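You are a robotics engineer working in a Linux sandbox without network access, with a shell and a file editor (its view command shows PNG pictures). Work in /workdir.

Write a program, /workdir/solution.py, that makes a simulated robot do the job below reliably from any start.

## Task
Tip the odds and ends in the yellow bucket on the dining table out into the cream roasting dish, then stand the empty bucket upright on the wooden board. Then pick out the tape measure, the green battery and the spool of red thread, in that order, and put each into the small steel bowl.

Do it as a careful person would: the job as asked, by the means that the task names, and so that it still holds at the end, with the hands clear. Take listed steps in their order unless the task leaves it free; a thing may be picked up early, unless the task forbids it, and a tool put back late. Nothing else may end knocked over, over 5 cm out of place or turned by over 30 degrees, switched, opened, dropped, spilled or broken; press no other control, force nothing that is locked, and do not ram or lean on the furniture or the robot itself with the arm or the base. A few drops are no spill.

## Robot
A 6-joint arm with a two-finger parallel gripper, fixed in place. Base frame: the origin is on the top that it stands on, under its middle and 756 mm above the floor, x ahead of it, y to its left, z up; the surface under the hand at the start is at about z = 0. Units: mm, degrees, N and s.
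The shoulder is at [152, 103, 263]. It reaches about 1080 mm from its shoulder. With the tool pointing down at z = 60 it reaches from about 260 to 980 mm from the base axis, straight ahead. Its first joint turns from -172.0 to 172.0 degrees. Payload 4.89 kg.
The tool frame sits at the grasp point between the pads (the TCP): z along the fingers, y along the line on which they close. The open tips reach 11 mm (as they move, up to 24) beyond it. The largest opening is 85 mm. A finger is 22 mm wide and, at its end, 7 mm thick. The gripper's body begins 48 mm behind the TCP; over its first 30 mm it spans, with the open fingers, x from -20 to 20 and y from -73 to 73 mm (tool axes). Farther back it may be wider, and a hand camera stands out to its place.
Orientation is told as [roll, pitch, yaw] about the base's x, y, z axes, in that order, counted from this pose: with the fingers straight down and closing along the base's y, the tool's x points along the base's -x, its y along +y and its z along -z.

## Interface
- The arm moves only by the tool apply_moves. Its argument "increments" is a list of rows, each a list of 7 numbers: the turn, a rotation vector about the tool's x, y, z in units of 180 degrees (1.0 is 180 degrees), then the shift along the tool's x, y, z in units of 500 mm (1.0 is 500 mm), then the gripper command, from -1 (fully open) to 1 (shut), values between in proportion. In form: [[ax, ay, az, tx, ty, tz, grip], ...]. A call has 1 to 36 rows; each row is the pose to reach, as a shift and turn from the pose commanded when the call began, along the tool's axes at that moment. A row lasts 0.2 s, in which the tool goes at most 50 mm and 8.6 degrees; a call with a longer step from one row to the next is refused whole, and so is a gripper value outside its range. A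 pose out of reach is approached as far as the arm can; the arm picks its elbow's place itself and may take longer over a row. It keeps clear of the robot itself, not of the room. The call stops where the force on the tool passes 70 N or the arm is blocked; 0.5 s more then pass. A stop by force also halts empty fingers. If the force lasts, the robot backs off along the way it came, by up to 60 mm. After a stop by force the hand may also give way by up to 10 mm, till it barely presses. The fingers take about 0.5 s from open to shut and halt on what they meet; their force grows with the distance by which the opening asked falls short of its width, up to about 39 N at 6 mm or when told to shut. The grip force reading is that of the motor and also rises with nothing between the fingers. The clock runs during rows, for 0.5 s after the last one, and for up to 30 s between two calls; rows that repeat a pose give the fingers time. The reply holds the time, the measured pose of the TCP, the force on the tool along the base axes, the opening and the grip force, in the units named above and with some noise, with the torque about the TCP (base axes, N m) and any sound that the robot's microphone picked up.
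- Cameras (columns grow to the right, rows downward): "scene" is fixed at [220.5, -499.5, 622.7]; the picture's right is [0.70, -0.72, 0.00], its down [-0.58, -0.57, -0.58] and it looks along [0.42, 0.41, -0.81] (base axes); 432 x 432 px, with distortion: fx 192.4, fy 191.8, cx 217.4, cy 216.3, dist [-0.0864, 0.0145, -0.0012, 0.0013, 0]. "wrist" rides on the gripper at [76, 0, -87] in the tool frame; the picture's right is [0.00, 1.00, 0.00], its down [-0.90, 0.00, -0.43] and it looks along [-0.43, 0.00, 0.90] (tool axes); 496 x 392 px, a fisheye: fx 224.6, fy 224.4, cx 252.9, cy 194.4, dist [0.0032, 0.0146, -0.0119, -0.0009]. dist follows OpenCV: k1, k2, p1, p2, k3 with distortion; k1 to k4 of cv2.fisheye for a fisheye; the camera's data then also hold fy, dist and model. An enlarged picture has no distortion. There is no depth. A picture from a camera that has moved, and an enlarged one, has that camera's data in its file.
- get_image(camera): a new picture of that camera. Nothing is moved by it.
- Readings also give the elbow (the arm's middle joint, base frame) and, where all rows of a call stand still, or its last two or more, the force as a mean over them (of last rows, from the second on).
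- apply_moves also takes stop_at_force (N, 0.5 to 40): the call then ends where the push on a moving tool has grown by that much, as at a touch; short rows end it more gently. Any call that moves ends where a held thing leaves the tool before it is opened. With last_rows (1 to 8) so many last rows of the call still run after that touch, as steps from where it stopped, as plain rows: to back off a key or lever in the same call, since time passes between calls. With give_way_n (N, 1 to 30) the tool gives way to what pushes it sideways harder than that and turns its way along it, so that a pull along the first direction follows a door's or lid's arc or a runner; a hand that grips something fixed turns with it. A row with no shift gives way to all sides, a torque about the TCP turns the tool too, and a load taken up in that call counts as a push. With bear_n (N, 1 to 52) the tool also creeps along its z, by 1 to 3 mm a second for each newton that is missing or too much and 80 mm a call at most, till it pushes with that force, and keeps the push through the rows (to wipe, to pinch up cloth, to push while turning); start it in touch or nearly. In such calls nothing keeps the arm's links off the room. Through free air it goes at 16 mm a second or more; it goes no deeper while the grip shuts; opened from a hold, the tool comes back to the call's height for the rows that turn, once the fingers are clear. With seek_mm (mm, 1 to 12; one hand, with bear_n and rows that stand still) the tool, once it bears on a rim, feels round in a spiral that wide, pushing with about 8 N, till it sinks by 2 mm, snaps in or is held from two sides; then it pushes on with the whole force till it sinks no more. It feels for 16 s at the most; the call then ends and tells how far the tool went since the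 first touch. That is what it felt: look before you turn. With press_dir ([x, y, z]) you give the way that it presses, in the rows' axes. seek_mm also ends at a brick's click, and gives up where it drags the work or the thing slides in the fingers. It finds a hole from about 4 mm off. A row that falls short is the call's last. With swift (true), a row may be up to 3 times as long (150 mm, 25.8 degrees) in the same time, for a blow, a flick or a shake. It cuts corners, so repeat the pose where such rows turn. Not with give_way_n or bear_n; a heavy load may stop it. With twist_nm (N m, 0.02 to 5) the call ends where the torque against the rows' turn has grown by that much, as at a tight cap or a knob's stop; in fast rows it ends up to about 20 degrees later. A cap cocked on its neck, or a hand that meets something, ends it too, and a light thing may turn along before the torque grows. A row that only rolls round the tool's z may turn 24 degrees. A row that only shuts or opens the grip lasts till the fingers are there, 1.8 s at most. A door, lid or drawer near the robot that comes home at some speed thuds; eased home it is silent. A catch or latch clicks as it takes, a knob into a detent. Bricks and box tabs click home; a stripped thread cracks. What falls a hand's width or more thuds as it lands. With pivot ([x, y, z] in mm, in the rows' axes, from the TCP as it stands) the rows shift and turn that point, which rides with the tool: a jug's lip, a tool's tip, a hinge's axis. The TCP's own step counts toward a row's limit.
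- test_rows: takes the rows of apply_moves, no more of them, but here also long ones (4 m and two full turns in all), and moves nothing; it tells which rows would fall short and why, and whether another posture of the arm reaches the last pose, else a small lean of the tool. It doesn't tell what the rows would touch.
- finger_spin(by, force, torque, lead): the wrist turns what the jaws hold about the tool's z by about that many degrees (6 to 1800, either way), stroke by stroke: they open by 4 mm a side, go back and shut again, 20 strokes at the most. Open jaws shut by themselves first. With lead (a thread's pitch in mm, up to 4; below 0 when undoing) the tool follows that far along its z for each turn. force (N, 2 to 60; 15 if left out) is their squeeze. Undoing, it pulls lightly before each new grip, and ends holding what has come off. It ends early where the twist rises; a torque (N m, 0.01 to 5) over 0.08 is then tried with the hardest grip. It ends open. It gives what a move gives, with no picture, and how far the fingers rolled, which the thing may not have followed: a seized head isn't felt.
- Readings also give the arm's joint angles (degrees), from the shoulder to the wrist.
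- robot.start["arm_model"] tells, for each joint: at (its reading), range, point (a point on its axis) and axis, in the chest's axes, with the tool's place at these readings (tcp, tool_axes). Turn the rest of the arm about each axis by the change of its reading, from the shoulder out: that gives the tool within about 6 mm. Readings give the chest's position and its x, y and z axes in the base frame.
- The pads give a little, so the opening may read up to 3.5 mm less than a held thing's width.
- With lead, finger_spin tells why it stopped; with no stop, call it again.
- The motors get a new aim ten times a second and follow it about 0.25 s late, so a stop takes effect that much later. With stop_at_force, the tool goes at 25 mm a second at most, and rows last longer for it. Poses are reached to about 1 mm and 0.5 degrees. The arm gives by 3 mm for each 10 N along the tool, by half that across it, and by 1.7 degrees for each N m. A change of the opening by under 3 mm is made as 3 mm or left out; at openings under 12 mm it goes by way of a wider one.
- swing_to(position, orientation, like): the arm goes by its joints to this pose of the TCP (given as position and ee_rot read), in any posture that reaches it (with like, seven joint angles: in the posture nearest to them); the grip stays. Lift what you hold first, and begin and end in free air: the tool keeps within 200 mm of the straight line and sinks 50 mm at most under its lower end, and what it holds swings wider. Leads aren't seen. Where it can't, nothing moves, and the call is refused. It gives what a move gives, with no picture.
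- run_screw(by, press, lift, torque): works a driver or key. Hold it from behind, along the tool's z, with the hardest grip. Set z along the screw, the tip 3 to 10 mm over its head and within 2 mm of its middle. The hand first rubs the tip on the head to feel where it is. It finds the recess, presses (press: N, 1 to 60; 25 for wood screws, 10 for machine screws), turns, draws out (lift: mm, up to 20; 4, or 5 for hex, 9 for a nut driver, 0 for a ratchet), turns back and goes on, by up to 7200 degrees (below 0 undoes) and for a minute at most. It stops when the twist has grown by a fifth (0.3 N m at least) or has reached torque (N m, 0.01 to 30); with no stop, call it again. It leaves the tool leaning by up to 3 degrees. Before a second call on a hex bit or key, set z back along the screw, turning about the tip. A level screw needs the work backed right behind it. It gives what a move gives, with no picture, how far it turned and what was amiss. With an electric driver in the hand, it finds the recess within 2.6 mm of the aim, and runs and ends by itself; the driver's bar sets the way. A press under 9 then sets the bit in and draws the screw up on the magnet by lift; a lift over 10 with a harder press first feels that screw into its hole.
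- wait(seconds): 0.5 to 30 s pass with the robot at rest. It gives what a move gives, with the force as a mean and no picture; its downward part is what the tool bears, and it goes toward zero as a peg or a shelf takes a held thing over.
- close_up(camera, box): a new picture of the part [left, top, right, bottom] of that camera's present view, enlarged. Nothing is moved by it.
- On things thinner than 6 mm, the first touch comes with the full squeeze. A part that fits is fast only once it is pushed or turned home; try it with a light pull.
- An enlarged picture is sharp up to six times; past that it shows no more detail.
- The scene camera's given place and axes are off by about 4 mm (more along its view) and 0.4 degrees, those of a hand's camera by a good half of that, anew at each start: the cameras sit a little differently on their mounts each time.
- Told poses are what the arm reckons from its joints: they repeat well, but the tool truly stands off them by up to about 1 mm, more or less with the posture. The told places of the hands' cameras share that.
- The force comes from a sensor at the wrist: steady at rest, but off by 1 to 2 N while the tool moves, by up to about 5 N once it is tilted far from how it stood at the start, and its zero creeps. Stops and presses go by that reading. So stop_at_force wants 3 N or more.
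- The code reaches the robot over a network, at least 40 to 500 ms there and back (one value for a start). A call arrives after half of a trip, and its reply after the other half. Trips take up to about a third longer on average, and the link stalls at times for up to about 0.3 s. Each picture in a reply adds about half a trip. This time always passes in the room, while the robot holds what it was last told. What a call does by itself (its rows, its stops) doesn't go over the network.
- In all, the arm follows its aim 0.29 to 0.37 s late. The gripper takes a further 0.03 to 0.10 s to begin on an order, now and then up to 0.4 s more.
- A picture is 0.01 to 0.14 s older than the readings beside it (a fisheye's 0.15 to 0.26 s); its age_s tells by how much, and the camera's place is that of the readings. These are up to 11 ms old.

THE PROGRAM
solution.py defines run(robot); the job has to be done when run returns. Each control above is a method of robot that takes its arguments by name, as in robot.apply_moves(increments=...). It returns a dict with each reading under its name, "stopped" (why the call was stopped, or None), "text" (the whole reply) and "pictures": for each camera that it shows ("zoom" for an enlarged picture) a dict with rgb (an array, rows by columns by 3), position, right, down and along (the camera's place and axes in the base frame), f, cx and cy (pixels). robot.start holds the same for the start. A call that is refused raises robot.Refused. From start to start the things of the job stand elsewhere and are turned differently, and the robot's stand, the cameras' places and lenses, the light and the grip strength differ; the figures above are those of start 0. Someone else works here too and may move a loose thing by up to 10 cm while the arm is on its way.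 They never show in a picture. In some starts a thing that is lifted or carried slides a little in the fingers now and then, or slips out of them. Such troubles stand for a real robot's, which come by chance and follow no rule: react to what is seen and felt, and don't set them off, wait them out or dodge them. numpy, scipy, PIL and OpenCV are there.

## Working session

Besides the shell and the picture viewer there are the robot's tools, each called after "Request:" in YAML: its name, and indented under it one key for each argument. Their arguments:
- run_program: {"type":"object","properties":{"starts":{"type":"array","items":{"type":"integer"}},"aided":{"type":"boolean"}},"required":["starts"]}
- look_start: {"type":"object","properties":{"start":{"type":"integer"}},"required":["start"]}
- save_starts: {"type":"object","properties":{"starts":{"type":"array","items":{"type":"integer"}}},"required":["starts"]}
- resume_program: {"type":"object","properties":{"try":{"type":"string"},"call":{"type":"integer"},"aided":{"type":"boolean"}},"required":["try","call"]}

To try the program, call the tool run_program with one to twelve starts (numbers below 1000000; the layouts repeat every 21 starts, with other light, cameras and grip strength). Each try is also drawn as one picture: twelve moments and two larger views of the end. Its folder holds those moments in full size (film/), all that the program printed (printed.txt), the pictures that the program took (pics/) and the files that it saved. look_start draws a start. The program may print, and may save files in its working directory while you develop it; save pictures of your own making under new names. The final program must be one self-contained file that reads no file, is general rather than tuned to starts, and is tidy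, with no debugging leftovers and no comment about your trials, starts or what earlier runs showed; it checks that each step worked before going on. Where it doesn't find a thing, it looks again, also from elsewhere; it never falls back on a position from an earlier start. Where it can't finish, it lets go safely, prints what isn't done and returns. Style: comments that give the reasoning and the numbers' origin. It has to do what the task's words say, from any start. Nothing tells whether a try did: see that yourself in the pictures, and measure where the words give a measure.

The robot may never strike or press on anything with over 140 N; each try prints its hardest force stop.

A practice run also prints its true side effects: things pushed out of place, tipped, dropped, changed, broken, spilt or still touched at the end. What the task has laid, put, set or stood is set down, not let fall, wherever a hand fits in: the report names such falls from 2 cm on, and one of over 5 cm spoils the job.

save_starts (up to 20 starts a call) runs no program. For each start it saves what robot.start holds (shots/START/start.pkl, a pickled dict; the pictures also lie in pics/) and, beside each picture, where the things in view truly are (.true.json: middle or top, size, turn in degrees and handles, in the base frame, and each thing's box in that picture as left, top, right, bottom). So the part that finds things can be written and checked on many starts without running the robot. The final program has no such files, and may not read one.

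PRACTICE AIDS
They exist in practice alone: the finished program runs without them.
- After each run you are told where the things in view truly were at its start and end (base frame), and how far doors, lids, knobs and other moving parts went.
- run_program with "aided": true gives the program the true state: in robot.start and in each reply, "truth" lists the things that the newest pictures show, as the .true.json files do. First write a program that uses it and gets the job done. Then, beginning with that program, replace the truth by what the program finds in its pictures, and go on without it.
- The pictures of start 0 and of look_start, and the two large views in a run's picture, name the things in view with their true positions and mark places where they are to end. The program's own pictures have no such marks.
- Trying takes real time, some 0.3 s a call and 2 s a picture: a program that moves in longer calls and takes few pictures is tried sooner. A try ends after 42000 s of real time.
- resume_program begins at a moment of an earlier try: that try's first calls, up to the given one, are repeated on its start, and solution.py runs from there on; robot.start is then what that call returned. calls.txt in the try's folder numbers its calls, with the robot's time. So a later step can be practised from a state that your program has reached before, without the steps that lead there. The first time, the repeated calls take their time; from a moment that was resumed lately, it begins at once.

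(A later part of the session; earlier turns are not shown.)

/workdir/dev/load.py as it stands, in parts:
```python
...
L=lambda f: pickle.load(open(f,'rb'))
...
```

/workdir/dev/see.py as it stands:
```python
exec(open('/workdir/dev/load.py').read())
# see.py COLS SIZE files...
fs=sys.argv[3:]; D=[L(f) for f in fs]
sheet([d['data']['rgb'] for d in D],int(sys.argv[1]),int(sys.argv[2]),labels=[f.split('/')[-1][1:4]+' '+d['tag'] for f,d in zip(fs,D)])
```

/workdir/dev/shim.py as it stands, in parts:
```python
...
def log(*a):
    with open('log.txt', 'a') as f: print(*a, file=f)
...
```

Request:
run_program:
  starts: [3,2,4,5,11,13]
  aided: true

```text
start 3: the program ran to its end; ended at 148 s after 77 calls; force stops 0; side effects: tape measure is still touched; picture: runs/015_start3/film.png
truly, at the start (base frame, mm): bucket middle [670.0, -450.0, 133.0], turned 90.0 degrees; roasting dish middle [487.0, 80.0, 30.0], turned -80.0 degrees; bread board middle [330.0, -480.0, 8.0], turned 180.0 degrees; tape measure middle [630.0, -450.0, 37.0], turned 90.0 degrees; prep bowl middle [347.0, -181.0, 30.0], turned -152.0 degrees; battery middle [699.0, -490.0, 11.0], turned 90.0 degrees; spool of thread middle [710.0, -410.0, 24.0], turned 90.0 degrees
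truly, at the end (base frame, mm): bucket middle [338.0, -469.0, 149.0], turned 90.0 degrees; roasting dish middle [487.0, 79.0, 30.0], turned -80.0 degrees; bread board middle [330.0, -480.0, 8.0], turned -180.0 degrees; tape measure middle [521.0, 22.0, 21.0], turned 33.0 degrees; prep bowl middle [347.0, -181.0, 30.0], turned -152.0 degrees; battery middle [617.0, 153.0, 12.0], turned -170.0 degrees; spool of thread middle [376.0, 142.0, 20.0], turned 102.0 degrees
truly, parts that move: bucket handle turns from 93 (shut) to -93 (open) degrees: 93 at the start, 66.5 to 93 on the way, 93 at the end
Trying again: the fingers haven't closed on the tape measure
 in run
    try: _run(_Spy(robot))
         ~~~~^^^^^^^^^^^^^
  File "solution.py", line 1877, in run
    step()
    ~~~~^^
  File "solution.py", line 1863, in transfer
    self.let_go()
    ~~~~~~~~~~~^^
  File "solution.py", line 1920, in g
    try: r = f(self, *a, **k)
             ~^^^^^^^^^^^^^^^
  File "solution.py", line 1633, in let_go
    arm.follow([x for x in way if np.linalg.norm(x.p - first.p) > 30], 0.6)
    ~~~~~~~~~~^^^^^^^^^^^^^^^^^^^^^^^^^^^^^^^^^^^^^^^^^^^^^^^^^^^^^^^^^^^^^
  File "solution.py", line 1020, in follow
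    rows = [blend(path[int(x)], path[int(x) + 1], x % 1) for x in places]
                                ~~~~^^^^^^^^^^^^
IndexError: list index out of range

start 2: the program ran to its end; ended at 320 s after 175 calls; force stops 0; side effects: none; picture: runs/015_start2/film.png
truly, at the start (base frame, mm): bucket middle [269.0, -297.0, 133.0], turned -45.0 degrees; roasting dish middle [552.0, -552.0, 30.0], turned -45.0 degrees; bread board middle [488.0, -35.0, 8.0], turned 45.0 degrees; tape measure middle [297.0, -269.0, 37.0], turned -45.0 degrees; prep bowl middle [766.0, -187.0, 30.0], turned -112.0 degrees; battery middle [220.0, -290.0, 11.0], turned -45.0 degrees; spool of thread middle [269.0, -354.0, 24.0], turned -45.0 degrees; bucket handle middle [175.0, -391.0, 238.0], turned to 93.0 degrees (shut 93.0, open -93.0)
truly, at the end (base frame, mm): bucket middle [497.0, -37.0, 149.0], turned 52.0 degrees; roasting dish middle [551.0, -551.0, 30.0], turned -45.0 degrees; bread board middle [488.0, -35.0, 8.0], turned 45.0 degrees; tape measure middle [759.0, -191.0, 28.0], turned -162.0 degrees; prep bowl middle [762.0, -185.0, 30.0], turned -111.0 degrees; battery middle [791.0, -217.0, 30.0], turned -45.0 degrees; spool of thread middle [804.0, -173.0, 47.0], turned -83.0 degrees; bucket handle middle [601.0, -118.0, 254.0], turned to 93.0 degrees (shut 93.0, open -93.0)
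truly, parts that move: bucket handle turns from 93 (shut) to -93 (open) degrees: 93 at the start, 66.9 to 93 on the way, 93 at the end
Done.

start 4: the program ran to its end; ended at 100 s after 51 calls; force stops 1, the hardest at 73 N; side effects: bucket tipped; picture: runs/015_start4/film.png
truly, at the start (base frame, mm): bucket middle [304.0, -262.0, 133.0], turned -45.0 degrees; roasting dish middle [702.0, -459.0, 30.0], turned -140.0 degrees; bread board middle [523.0, 0.0, 8.0], turned 45.0 degrees; tape measure middle [332.0, -233.0, 37.0], turned -45.0 degrees; prep bowl middle [896.0, -309.0, 30.0], turned 179.0 degrees; battery middle [255.0, -254.0, 11.0], turned -45.0 degrees; spool of thread middle [304.0, -318.0, 24.0], turned -45.0 degrees; bucket handle middle [210.0, -355.0, 238.0], turned to 93.0 degrees (shut 93.0, open -93.0)
truly, at the end (base frame, mm): bucket middle [694.0, -459.0, 146.0], turned -123.0 degrees; roasting dish middle [700.0, -455.0, 30.0], turned -139.0 degrees; bread board middle [523.0, 0.0, 8.0], turned 45.0 degrees; prep bowl middle [896.0, -309.0, 30.0], turned 179.0 degrees; bucket handle middle [542.0, -415.0, 85.0], turned to 93.0 degrees (shut 93.0, open -93.0)
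truly, parts that move: bucket handle turns from 93 (shut) to -93 (open) degrees: 93 at the start, 93 to 93 on the way, 93 at the end
Trying again: stopped in row 15: the held thing left the tool; the commanded pose is now the measured one
Stopped, as stopped in row 25: the force on the tool passed its limit at 73 N (the readings are from after the stop); the commanded pose is now the measured one. Not done: tipping the bucket out and standing it on the board; putting the tape measure into the bowl; putting the battery into the bowl; putting the spool into the bowl; checking that the bucket still stands on the board

start 5: the program ran to its end; ended at 735 s after 347 calls; force stops 0; side effects: none; picture: runs/015_start5/film.png
truly, at the start (base frame, mm): bucket middle [304.0, -332.0, 133.0], turned -45.0 degrees; roasting dish middle [587.0, -587.0, 30.0], turned -45.0 degrees; bread board middle [523.0, -71.0, 8.0], turned 45.0 degrees; tape measure middle [332.0, -304.0, 37.0], turned -45.0 degrees; prep bowl middle [839.0, -304.0, 30.0], turned 53.0 degrees; battery middle [255.0, -325.0, 11.0], turned -45.0 degrees; spool of thread middle [304.0, -389.0, 24.0], turned -45.0 degrees; table candle middle [297.0, 127.0, 185.0], turned -45.0 degrees; orange middle [733.0, 103.0, 34.0]; table candle middle [509.0, 339.0, 185.0], turned -45.0 degrees; orange middle [717.0, 167.0, 35.0]; orange middle [805.0, 76.0, 38.0]; fruit bowl middle [764.0, 127.0, 31.0], turned -45.0 degrees; candlestick middle [297.0, 127.0, 65.0], turned -45.0 degrees; orange middle [806.0, 186.0, 37.0]
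truly, at the end (base frame, mm): bucket middle [532.0, -71.0, 149.0], turned 70.0 degrees; roasting dish middle [587.0, -587.0, 30.0], turned -45.0 degrees; bread board middle [523.0, -71.0, 8.0], turned 45.0 degrees; tape measure middle [586.0, -527.0, 21.0], turned 142.0 degrees; prep bowl middle [839.0, -304.0, 30.0], turned 53.0 degrees; battery middle [554.0, -616.0, 12.0], turned -81.0 degrees; spool of thread middle [535.0, -586.0, 25.0], turned 37.0 degrees; table candle middle [297.0, 127.0, 185.0], turned -45.0 degrees; bucket handle middle [657.0, -116.0, 254.0], turned to 93.0 degrees (shut 93.0, open -93.0); table candle middle [509.0, 339.0, 185.0], turned -45.0 degrees; candlestick middle [297.0, 127.0, 65.0], turned -45.0 degrees
truly, parts that move: bucket handle turns from 93 (shut) to -93 (open) degrees: 93 at the start, 66.3 to 93 on the way, 93 at the end
Stopped, as the bucket won't be handled. Not done: tipping the bucket out and standing it on the board; putting the tape measure into the bowl; putting the battery into the bowl; putting the spool into the bowl; checking that the bucket still stands on the board

start 11: the program ran to its end; ended at 366 s after 188 calls; force stops 0; side effects: none; picture: runs/015_start11/film.png
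truly, at the start (base frame, mm): bucket middle [304.0, -262.0, 133.0], turned -45.0 degrees; roasting dish middle [694.0, -518.0, 30.0], turned 129.0 degrees; bread board middle [523.0, 0.0, 8.0], turned 45.0 degrees; tape measure middle [332.0, -233.0, 37.0], turned -45.0 degrees; prep bowl middle [985.0, -303.0, 30.0], turned 3.0 degrees; battery middle [255.0, -254.0, 11.0], turned -45.0 degrees; spool of thread middle [304.0, -318.0, 24.0], turned -45.0 degrees; bucket handle middle [210.0, -355.0, 238.0], turned to 93.0 degrees (shut 93.0, open -93.0)
truly, at the end (base frame, mm): bucket middle [534.0, -5.0, 149.0], turned 12.0 degrees; roasting dish middle [694.0, -518.0, 30.0], turned 129.0 degrees; bread board middle [523.0, 0.0, 8.0], turned 45.0 degrees; tape measure middle [980.0, -310.0, 40.0], turned -18.0 degrees; prep bowl middle [985.0, -303.0, 30.0], turned 3.0 degrees; battery middle [840.0, -500.0, 12.0], turned -10.0 degrees; spool of thread middle [693.0, -535.0, 25.0], turned -150.0 degrees; bucket handle middle [562.0, -135.0, 254.0], turned to 93.0 degrees (shut 93.0, open -93.0)
truly, parts that move: bucket handle turns from 93 (shut) to -93 (open) degrees: 93 at the start, 69.3 to 93 on the way, 93 at the end
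Trying again: the battery can't be got at
Trying again: the battery can't be got at
Trying again: the battery can't be got at
Trying again: the battery can't be got at
Trying again: the battery can't be got at
Trying again: the battery can't be got at
Trying again: the battery can't be got at
Trying again: the battery can't be got at
Stopped, as the battery won't go into the bowl. Not done: putting the battery into the bowl; putting the spool into the bowl; checking that the bucket still stands on the board

start 13: the program ran to its end; ended at 753 s after 429 calls; force stops 0; side effects: none; picture: runs/015_start13/film.png
truly, at the start (base frame, mm): bucket middle [304.0, -332.0, 133.0], turned -45.0 degrees; roasting dish middle [643.0, -371.0, 30.0], turned -44.0 degrees; bread board middle [523.0, -71.0, 8.0], turned 45.0 degrees; tape measure middle [332.0, -304.0, 37.0], turned -45.0 degrees; prep bowl middle [969.0, -202.0, 30.0], turned -132.0 degrees; battery middle [255.0, -325.0, 11.0], turned -45.0 degrees; spool of thread middle [304.0, -389.0, 24.0], turned -45.0 degrees
truly, at the end (base frame, mm): bucket middle [514.0, -71.0, 149.0], turned -126.0 degrees; roasting dish middle [642.0, -370.0, 30.0], turned -44.0 degrees; bread board middle [523.0, -71.0, 8.0], turned 45.0 degrees; tape measure middle [964.0, -200.0, 26.0], turned -102.0 degrees; prep bowl middle [969.0, -202.0, 30.0], turned -132.0 degrees; spool of thread middle [578.0, -372.0, 25.0], turned -135.0 degrees
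truly, parts that move: bucket handle turns from 93 (shut) to -93 (open) degrees: 93 at the start, 73.1 to 93 on the way, 93 at the end
Trying again: the spool has moved
Trying again: the fingers haven't closed on the spool
Trying again: the spool has moved
Trying again: the spool has moved
Trying again: the fingers haven't closed on the spool
Trying again: the spool can't be got at
Trying again: the spool has moved
Trying again: the spool has moved
Stopped, as the spool won't go into the bowl. Not done: putting the spool into the bowl; checking that the bucket still stands on the board
```

```bash
cd /workdir; cat > dev/lg.sh <<'E'
#!/bin/bash
# lg.sh RUN [from] [to] : condensed log
grep -v -E "^[0-9]+ (get_image|close_up) |^[0-9]+ t .*<aim<|find_small .* None|>> (pick|place|let_go|lies_there True|take_b|tip_b|stand_b)" /workdir/runs/$1/log.txt | grep -E "${4:-.}" | sed -e 's/; the commanded[^h]*//' -e 's/ cpu.*//' -e 's/np.float64//g' -e 's/<g<[a-z_]*//' -e 's/the force on the tool changed by as much as was asked.*/TOUCH/' | cut -c1-200 | sed -n "${2:-1},${3:-\$}p"
E
chmod +x dev/lg.sh; echo == 3; dev/lg.sh 015_start3 | grep -v "^ *File\|^    \|~~" | tail -14; echo == 4; dev/lg.sh 015_start4 | tail -18; echo == 5; dev/lg.sh 015_start5 1 12 '>>|!!'
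```

```text
== 3
  >> sight ((1.2), 'dish [486, 79, 0] yaw 100 tilt 0 err [-1, 0]')
  find_small tape measure ([522.0, 21.0, 21.0], (0.98), (1.0))
  >> locate ['tape measure [522, 21, 21] yaw -54 tilt 0 err [1, -2, 0]']
  >> choose_grasp ('cost 12 open 83 width 66 lean 0 z 33.0', [-8.0, 0.0, 12.0])
73 t 140.7 follow<go<pick rows 14 p [517.0, 26.8, 118.2] F [0.1, 0.0, 0.5] gap 82.9 0.1
76 t 146.5 feel<pick rows 23 p [517.3, 26.9, 32.2] F [0.0, -0.5, 0.7] gap 82.9 0.1
77 t 148.0 set_fingers<pick rows 3 p [517.3, 26.9, 32.4] F [-0.3, 0.7, 0.9] gap 72.0 21.6
  !! pick Blocked("the fingers haven't closed on the tape measure")
  !! let_go IndexError('list index out of range')
Traceback (most recent call last):
<run_path>.Blocked: the fingers haven't closed on the tape measure
During handling of the above exception, another exception occurred:
Traceback (most recent call last):
IndexError: list index out of range
== 4
7 t 10.4 follow<go<sweep<survey<g rows 13 p [477.9, -351.1, 524.3] F [-0.7, -0.3, 0.7] gap 85.3 0.1
10 t 14.2 follow<go<sweep<survey<g rows 13 p [597.6, -94.1, 525.0] F [-1.0, 0.0, 0.8] gap 85.3 0.1
13 t 18.1 follow<go<sweep<survey<g rows 13 p [574.0, 186.7, 523.1] F [-0.3, 0.4, 0.7] gap 85.3 0.1
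  >> survey (['bucket [305, -261, 0] yaw 0 tilt 0 err [1, 1]', 'dish [704, -454, 0] yaw 40 tilt 0 err [2, 5]', 'board [523, 3, 0] yaw 45 tilt 0 err [0, 3]', 'bowl [898, -305, 0] yaw 0 tilt 0 err [2, 4
  >> look_at_bucket ('bucket [304, -261, 0] yaw 45 tilt 0 err [0, 1]', 876)
27 t 48.7 follow<take_bucket rows 11 p [446.0, -235.1, 320.3] F [-0.3, 0.1, 0.7] gap 55.2 0.0
30 t 54.2 feel<take_bucket rows 21 p [435.6, -237.8, 221.7] F [-0.3, 0.6, 0.7] gap 55.2 0.1
31 t 56.0 set_fingers<take_bucket rows 3 p [435.3, -237.8, 221.9] F [-0.2, 0.2, 0.8] gap 14.0 19.9
33 t 59.2 follow<carry<take_bucket rows 11 p [436.1, -237.5, 336.5] F [-0.3, 0.4, -6.7] gap 19.2 17.1
35 t 64.7 follow<carry<tip_bucket rows 18 p [633.9, -372.4, 337.5] F [-3.6, 1.3, -0.9] gap 7.6 20.1
  >> sight ((5.4), 'dish [704, -458, 0] yaw 40 tilt 0 err [2, 1]')
38 t 70.2 follow<carry<tip_bucket rows 21 p [836.6, -618.4, 388.7] F [-2.5, 2.5, -2.6] gap 21.1 19.5
40 t 75.4 follow<carry<tip_bucket rows 21 p [760.1, -526.2, 356.2] F [-3.9, 1.7, -3.5] gap 21.6 19.3
42 t 79.7 follow<carry<tip_bucket rows 21 p [693.1, -445.9, 345.5] F [-6.6, -1.2, 1.4] gap 0.0 15.6 STOP stopped in row 15: the held thing left the toolhe measured one
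  !! tip_bucket Stopped('stopped in row 15: the held thing left the toolhe measured one')
43 t 81.5 set_fingers<let_go rows 3 p [693.2, -446.2, 345.4] F [-6.7, -1.5, 0.3] gap 55.2 0.3
45 t 84.5 follow<shift<let_go rows 10 p [693.5, -446.5, 445.1] F [-6.2, -2.0, 0.4] gap 54.7 0.0
51 t 99.9 follow<shift<let_go<g rows 10 p [761.3, -400.1, 377.4] F [-0.5, 0.6, 0.9] gap 55.2 0.1
== 5
  >> survey (['bucket [303, -333, 0] yaw 0 tilt 0 err [-1, -1]', 'dish [585, -586, 0] yaw 135 tilt 0 err [-2, 1]', 'board [523, -72, 0] yaw 45 tilt 0 err [0, -1]', 'bowl [839, -306, 0] yaw 0 tilt 0 er
  >> look_at_bucket ('bucket [304, -332, 0] yaw 42 tilt 0 err [0, 0]', 3788)
  >> sight ((5.9), 'dish [585, -592, 0] yaw 135 tilt 0 err [-2, -5]')
  >> sight ((1.4), 'board [523, -71, 0] yaw 45 tilt 0 err [0, 0]')
  >> look_at_bucket ('bucket [527, -75, 16] yaw 156 tilt 0 err [-1, 0]', 1504)
  >> sight ((5.4), 'dish [586, -587, 0] yaw 135 tilt 0 err [-1, 0]')
  >> sight ((2.1), 'dish [586, -588, 0] yaw 135 tilt 0 err [-1, -1]')
  >> sight ((0.8), 'board [523, -72, 0] yaw 45 tilt 0 err [0, -1]')
  >> look_at_bucket ('bucket [523, -71, 16] yaw 102 tilt 0 err [-1, 1]', 1724)
  >> sight ((2.0), 'dish [586, -587, 0] yaw 135 tilt 0 err [-1, 0]')
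  >> sight ((2.5), 'dish [585, -589, 0] yaw 135 tilt 0 err [-2, -2]')
  >> sight ((0.9), 'board [523, -71, 0] yaw 45 tilt 0 err [0, 0]')
```

View /workdir/runs/015_start4/film.png

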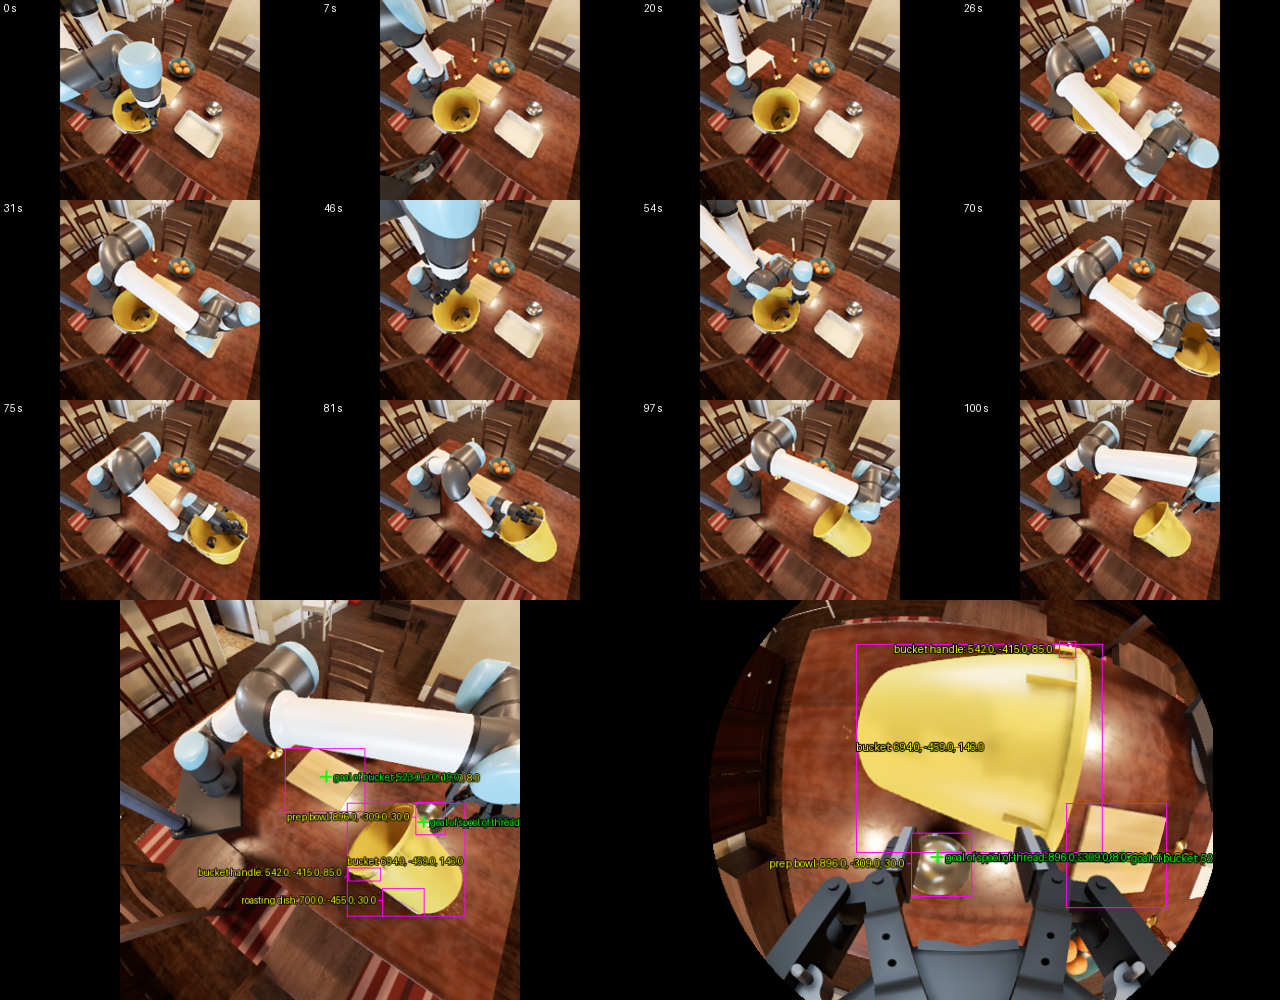

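```bash
cd /workdir; ls runs/015_start4/film runs/015_start4/*.pkl | tr '\n' ' '; python3 - <<'E'
exec(open('/workdir/dev/load.py').read())
for r,n in (('015_start4',36),):
    d=L('runs/%s/p%03d.pkl'%(r,n)); print(d['position'],d['ee_rot'],d['truth']['bucket'])
E
for r in 014_start26 014_start1 014_start3 014_start10 015_start3 015_start2 015_start5 015_start11 015_start13; do echo == $r; grep -E "set_fingers<take|carry<(take|tip|stand)" runs/$r/log.txt | head -9 | sed -E 's/.*F (\[[^]]*\]) gap ([0-9.]+) ([0-9.]+).*/\2\/\3 \1/' | sed -E 's/\[[^,]*,[^,]*, //; s/\]//' | tr '\n' '|'; echo; done; python3 dev/see.py 2 500 runs/015_start4/p036.pkl runs/015_start4/p028.pkl
```

```text
runs/015_start4/p005.pkl runs/015_start4/p008.pkl runs/015_start4/p011.pkl runs/015_start4/p014.pkl runs/015_start4/p017.pkl runs/015_start4/p022.pkl runs/015_start4/p025.pkl runs/015_start4/p028.pkl runs/015_start4/p036.pkl  runs/015_start4/film: 00_0s.png 01_7s.png 02_20s.png 03_26s.png 04_31s.png 05_46s.png 06_54s.png 07_70s.png 08_75s.png 09_81s.png 10_97s.png 11_100s.png [633.9, -372.4, 337.5] [-7.0, -0.1, -139.6] {'name': 'bucket', 'centre': [559.0, -301.0, 184.0], 'size': [280.0, 276.0, 265.0], 'yaw': -100.0, 'tilt': 13, 'foot_top_z': [10.0, 358.0]}
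== 014_start26
14.0/34.7 0.3|14.0/35.1 -7.8|14.0/34.6 -7.3|14.0/34.8 -7.8|13.5/35.3 -9.0|14.8/34.5 -10.7|14.8/35.1 -9.4|13.5/34.8 -5.5|13.5/34.9 -4.5|
== 014_start1
13.9/38.2 1.0|13.9/37.4 -7.7|13.9/38.0 -7.8|13.7/37.5 -5.9|14.8/37.9 -2.8|14.8/38.3 -1.9|13.7/37.8 -3.8|13.7/37.1 -4.7|13.9/37.8 -4.8|
== 014_start3
14.1/21.8 1.5|9.6/22.0 -6.4|16.0/22.1 0.8|21.8/19.5 -6.6|22.1/18.7 -5.8|16.0/21.7 -11.8|16.0/22.2 -12.3|16.0/21.8 -8.9|16.0/21.4 -7.8|
== 014_start10
15.7/43.7 0.9|15.7/43.5 -7.6|15.7/43.5 -7.8|15.7/44.1 -7.5|15.7/44.0 -8.7|16.3/44.0 -9.6|16.3/43.5 -6.1|15.7/43.3 -5.6|14.7/43.8 -4.0|
== 015_start3
14.1/21.8 0.6|16.0/20.9 -7.0|17.9/19.9 -5.8|14.4/21.7 -11.7|14.4/21.9 -12.6|14.4/21.9 -8.5|14.1/22.1 -8.5|14.1/22.3 -3.1|14.1/21.5 -3.7|
== 015_start2
14.0/36.7 1.6|14.0/37.2 -7.1|14.0/37.0 -6.9|13.7/37.2 -7.4|14.8/37.0 -8.2|14.8/36.5 -4.7|13.7/36.6 -4.7|13.7/36.8 -3.0|14.0/36.3 -4.2|
== 015_start5
14.0/21.4 0.5|16.4/20.3 -7.4|17.1/19.6 -7.1|17.5/20.6 -6.7|14.3/21.7 -6.3|14.3/21.7 -5.2|14.3/21.7 -1.6|14.0/22.2 -3.3|14.0/22.0 -4.0|
== 015_start11
13.6/24.1 0.2|15.0/22.8 -7.2|15.7/22.4 -6.7|14.3/24.0 -7.3|14.7/24.0 -7.9|14.7/23.8 -3.8|14.0/23.7 -4.5|14.0/23.5 -4.0|14.0/23.8 -3.5|
== 015_start13
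14.1/38.0 -0.2|14.1/37.4 -7.0|14.1/37.6 -7.7|13.6/37.7 -7.1|14.7/38.4 -7.6|14.7/37.4 -4.2|13.6/37.7 -4.9|14.1/38.1 -4.0|14.1/37.8 -4.9|
```

View /workdir/dev/m.png

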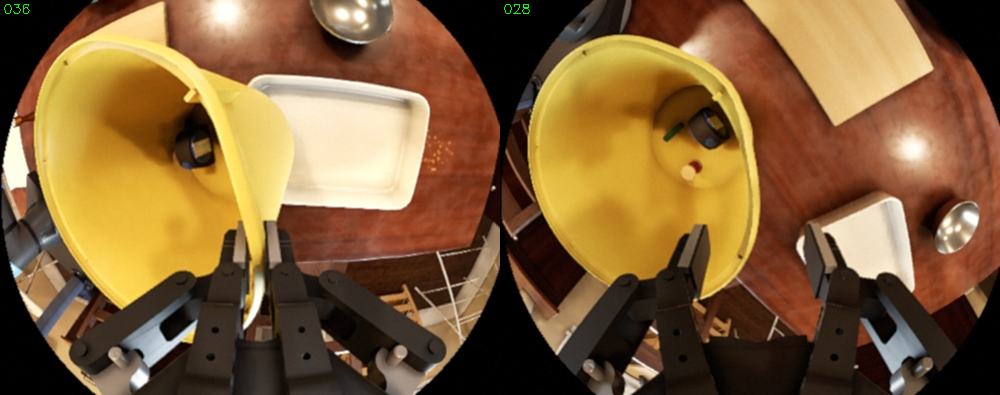

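```bash
cd /workdir; cut -c1-210 runs/010_start25/log.txt | grep -v "get_image\|close_up" | sed -n 8,22p; tail -3 runs/010_start25/printed.txt | cut -c1-200; echo; for s in 22 23 24 25 26 27 28 29 30 31 32 34; do echo -n "$s: "; grep -oE "gap [0-9.]+ [0-9]{2}\.[0-9]" runs/010_start$s/log.txt | head -3 | tr '\n' ' '; echo; done
```

```text
14 t 32.2 feel rows 22 p [208.5, -357.3, 228.6] F [0.2, -0.7, 0.2] gap 55.1
15 t 34.5 set_fingers rows 3 p [208.8, -357.2, 228.8] F [-0.1, -1.4, 0.0] gap 27.7
17 t 37.7 follow rows 11 p [209.1, -357.2, 334.0] F [0.8, -0.5, -6.8] gap 29.6
19 t 40.0 follow rows 17 p [249.1, -387.2, 333.9] F [0.2, -0.7, -0.1] gap 0.0 STOP stopped in row 5: the held thing left the tool; the commanded pose is now the measured one
  File "solution.py", line 636, in follow
    raise Stopped(self.reply["stopped"])
<run_path>.Stopped: stopped in row 5: the held thing left the tool; the commanded pose is now the measured one

22: 
23: 
24: 
25: 
26: 
27: 
28: 
29: 
30: 
31: 
32: 
34: 
```

```bash
cd /workdir; echo == 11; dev/lg.sh 015_start11 1 40 '>> (loc|cho)|!!|release|find_small|feel<place' | head -14; echo == 13;  dev/lg.sh 015_start13 1 60 '>> (loc|cho|lies|make)|!!|release|set_fingers<pick' | sed -n 9,30p; grep "look_at_bucket" runs/015_start5/log.txt | grep get_image | head -3;  grep close_up runs/015_start11/log.txt | cut -d' ' -f1 | tr '\n' ' '; grep close_up runs/015_start13/log.txt | cut -d' ' -f1 | tr '\n' ' '
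```

```text
== 11
  find_small tape measure ([644.0, -512.0, 49.0], (0.92), (1.0))
  find_small spool ([694.0, -535.0, 25.0], (0.93), (0.91))
  >> locate ['tape measure [644, -512, 49] yaw -91 tilt 90 err [4, 2, 11]', 'spool [694, -535, 25] yaw -32 tilt 0 err [1, 0, 0]']
  >> choose_grasp ('cost 8 open 48 width 32 lean 0 z 63.2', [-4.0, 0.0, 15.0])
  release cost 40 tcp z 46.8 lean 26 thing r 8 z 35 tilt 90 room 20
86 t 175.0 feel<place rows 26 p [972.0, -306.2, 60.9] F [-0.1, -1.4, -1.0] gap 31.8 23.8 STOP stopped in row 19: TOUCH
  find_small tape measure ([969.0, -305.0, 69.0], (0.94), (1.0))
  >> locate ['tape measure [969, -305, 69] yaw 137 tilt 68 err [-11, 5, 29]']
  find_small battery ([841.0, -500.0, 12.0], (0.99), (0.88))
  >> locate ['battery [841, -500, 12] yaw 169 tilt 90 err [1, 0, 0]']
  >> choose_grasp None
  !! make_room Stopped("the battery can't be got at")
  find_small battery ([841.0, -500.0, 12.0], (0.99), (0.88))
  >> locate ['battery [841, -500, 12] yaw 169 tilt 90 err [1, 0, 0]']
== 13
  >> choose_grasp None
  >> make_room 
  >> locate ['battery [704, -266, 12] yaw 47 tilt 90 err [0, 1, 0]']
  >> choose_grasp ('cost 23 open 65 width 49 lean 26 z 30.7', [-4.0, 0.0, 19.0])
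145 t 257.0 set_fingers<pick rows 3 p [700.4, -269.5, 31.2] F [-0.7, 0.3, -0.7] gap 48.8 37.8
  release cost 52 tcp z 67.8 lean 10 thing r 18 z 50 tilt 90 room 24
  >> locate ['battery [925, -187, 41] yaw 145 tilt 85 err [0, -1, 1]', 'tape measure [963, -199, 27] yaw 86 tilt 0 err [-1, 1, 1]']
  >> locate ['spool [493, -822, 83] yaw -108 tilt 75 err [-85, -450, 58]']
  >> choose_grasp ('cost 10 open 47 width 30 lean 8 z 98.0', [-0.0, 0.0, 15.0])
  >> lies_there False
  !! pick Stopped('the spool has moved')
  >> locate ['spool [571, -871, 15] yaw 133 tilt 90 err [-7, -499, -10]']
  >> choose_grasp ('cost 13 open 56 width 40 lean 36 z 26.1', [-0.0, 0.0, 14.0])
251 t 445.7 set_fingers<pick rows 3 p [565.4, -865.3, 26.1] F [-1.3, 0.0, -0.9] gap 0.0 30.8
  !! pick Blocked("the fingers haven't closed on the spool")
  >> locate ['spool [570, -888, 45] yaw 147 tilt 62 err [-8, -516, 20]']
  >> choose_grasp ('cost 15 open 47 width 30 lean 36 z 57.1', [0.0, 0.0, 15.0])
  >> lies_there False
  !! pick Stopped('the spool has moved')
  >> locate ['spool [559, -892, 27] yaw -173 tilt 97 err [-19, -520, 2]']
  >> choose_grasp ('cost 14 open 46 width 30 lean 36 z 39.2', [0.0, 0.0, 15.0])
  >> lies_there False
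25 get_image  look_at_bucket<g<see_to_bucket
66 get_image  look_at_bucket<g<see_to_bucket
109 get_image  look_at_bucket<g<see_to_bucket
68 71 95 98 104 107 115 118 126 129 137 140 148 151 159 162 170 173 181 184 68 71 84 87 111 114 120 123 136 139 167 172 190 193 218 223 240 245 272 277 300 305 328 333 362 367 387 392 419 422 
```

```bash
cd /workdir; grep -E "get_image +look_at<likely" runs/015_start13/log.txt | cut -d' ' -f1 | tr '\n' ' '; python3 dev/see.py 4 370 runs/015_start5/p066.pkl runs/015_start11/p068.pkl runs/015_start11/p095.pkl runs/015_start11/p104.pkl runs/015_start13/p111.pkl runs/015_start13/p1{7[5-9],8[0-9]}.pkl runs/015_start13/p190.pkl runs/015_start13/p218.pkl 2>&1 | tail -1; ls runs/015_start13/p1[789]*.pkl
```

```text
65 81 108 117 133 162 175 178 201 204 257 260 285 288 313 316 345 348 372 375 402 405 runs/015_start13/p172.pkl
runs/015_start13/p175.pkl
runs/015_start13/p178.pkl
runs/015_start13/p181.pkl
runs/015_start13/p184.pkl
runs/015_start13/p187.pkl
runs/015_start13/p190.pkl
runs/015_start13/p193.pkl
runs/015_start13/p196.pkl
```

```bash
cd /workdir; python3 dev/see.py 4 370 runs/015_start5/p066.pkl runs/015_start11/p068.pkl runs/015_start11/p095.pkl runs/015_start11/p104.pkl runs/015_start13/p111.pkl runs/015_start13/p175.pkl runs/015_start13/p190.pkl runs/015_start13/p218.pkl
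```

```text
(no output)
```

View /workdir/dev/m.png

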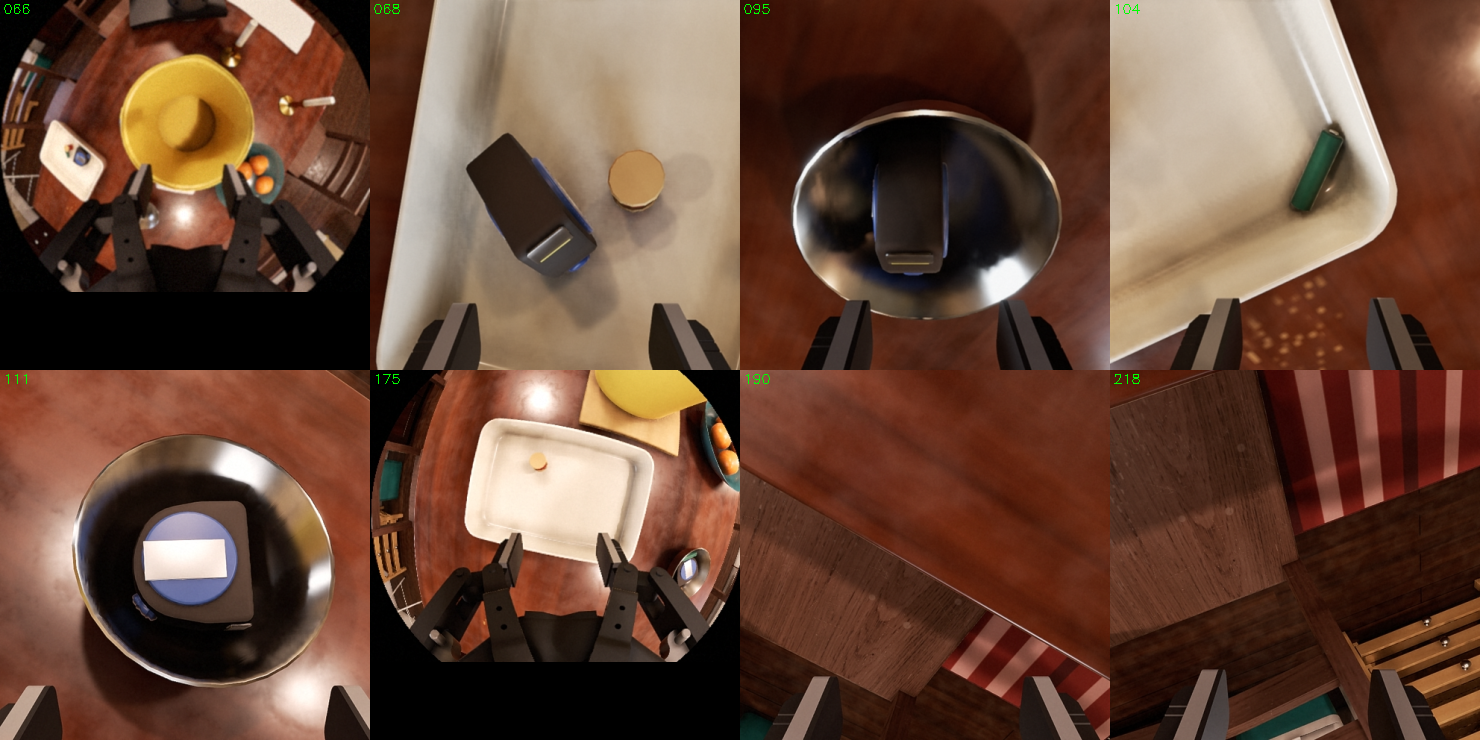

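```bash
cd /workdir
cat dev/t.py; cat dev/layouts.py | head -30
```

```text
exec(open('/workdir/dev/load.py').read())
import layouts
for s in range(21):
    w=layouts.make_world(s,globals()); t=time.time()
    now=camera_pose([500,-250,0],-30,0,630)
    try:
        look=plan_look(w,now,w.bucket.p+[0,0,265],300)
        hold,path=plan_hold(w,look[-1],True)
        way,c=plan_approach(w,hold,raised(w.bucket)); hov=c[-1]
        st=plan_standing(w,hold,hov,w.board.p)
        o='%d %d cost %.0f askew %.0f ahead %d lim %d z %d st %d z %d %.1fs'%(s,hold.angle,way.cost,90-abs(wrap(2*(way.course-w.dish.yaw)))/2,way.ahead,way.limit,max(b.p[2] for b in c),apart(st[0][-1],st[1]),max(b.p[2] for b in st[0]),time.time()-t)
        w.bucket=raised(st[1],16); t=time.time()
        pose=w.dish.then(standing(10,20,33,21)); G=plan_grasps(w,Ground(w,pose.p,[]),TAPE,pose,2); t1=time.time()-t
        gb=Ground(w,w.bowl.p,[]); R=[(plan_release(w,gb,TAPE,g),g) for g in G]; r,g=min(((r,g) for r,g in R if r),key=lambda o:o[0][0]*.6+o[1].cost)
        print(o,'| tape g %.0f lean %.0f rel %.0f lean %.0f z %.0f tilt %.0f room %.0f %.1f %.1fs'%(g.cost,180-tilt_of(g.tool),r[0],180-tilt_of(r[1]),r[1].then(g.held).p[2],tilt_of(r[1].then(g.held)),w.path_room([r[1]],('bowl',),False)[0],t1,time.time()-t))
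    except Exception as e: print(s,'FAIL',repr(e))
import json,pickle,numpy as np
def truth(s):
    T={}
    for k in (s%21,s%21+21):
        try:
            for c in ['scene','wrist']:
                for t in json.load(open(f'/workdir/shots/{k}/pics/000_{c}.true.json'))['things']: T.setdefault(t['name'],t)
        except FileNotFoundError: pass
    return T
def make_world(s,g):
    T=truth(s); w=g['World'](); st=g['standing']
    f=lambda n,d=0: st(*T[n]['centre'][:2],T[n]['yaw']+d)
    w.bucket=f('bucket',90); w.dish=f('roasting dish'); w.board=f('bread board'); w.bowl=f('prep bowl')
    B=f('bucket'); B0=st(304,-332,-45)
    for (x,y),r,h in (((297,127),22,265),((509,340),22,265),((297,127),45,60),((509,340),45,60),((764,127),140,105)):
        p=B.apply(B0.local([x,y,0])); w.others.append(g['post'](p[0],p[1],r,h))
    return w
```

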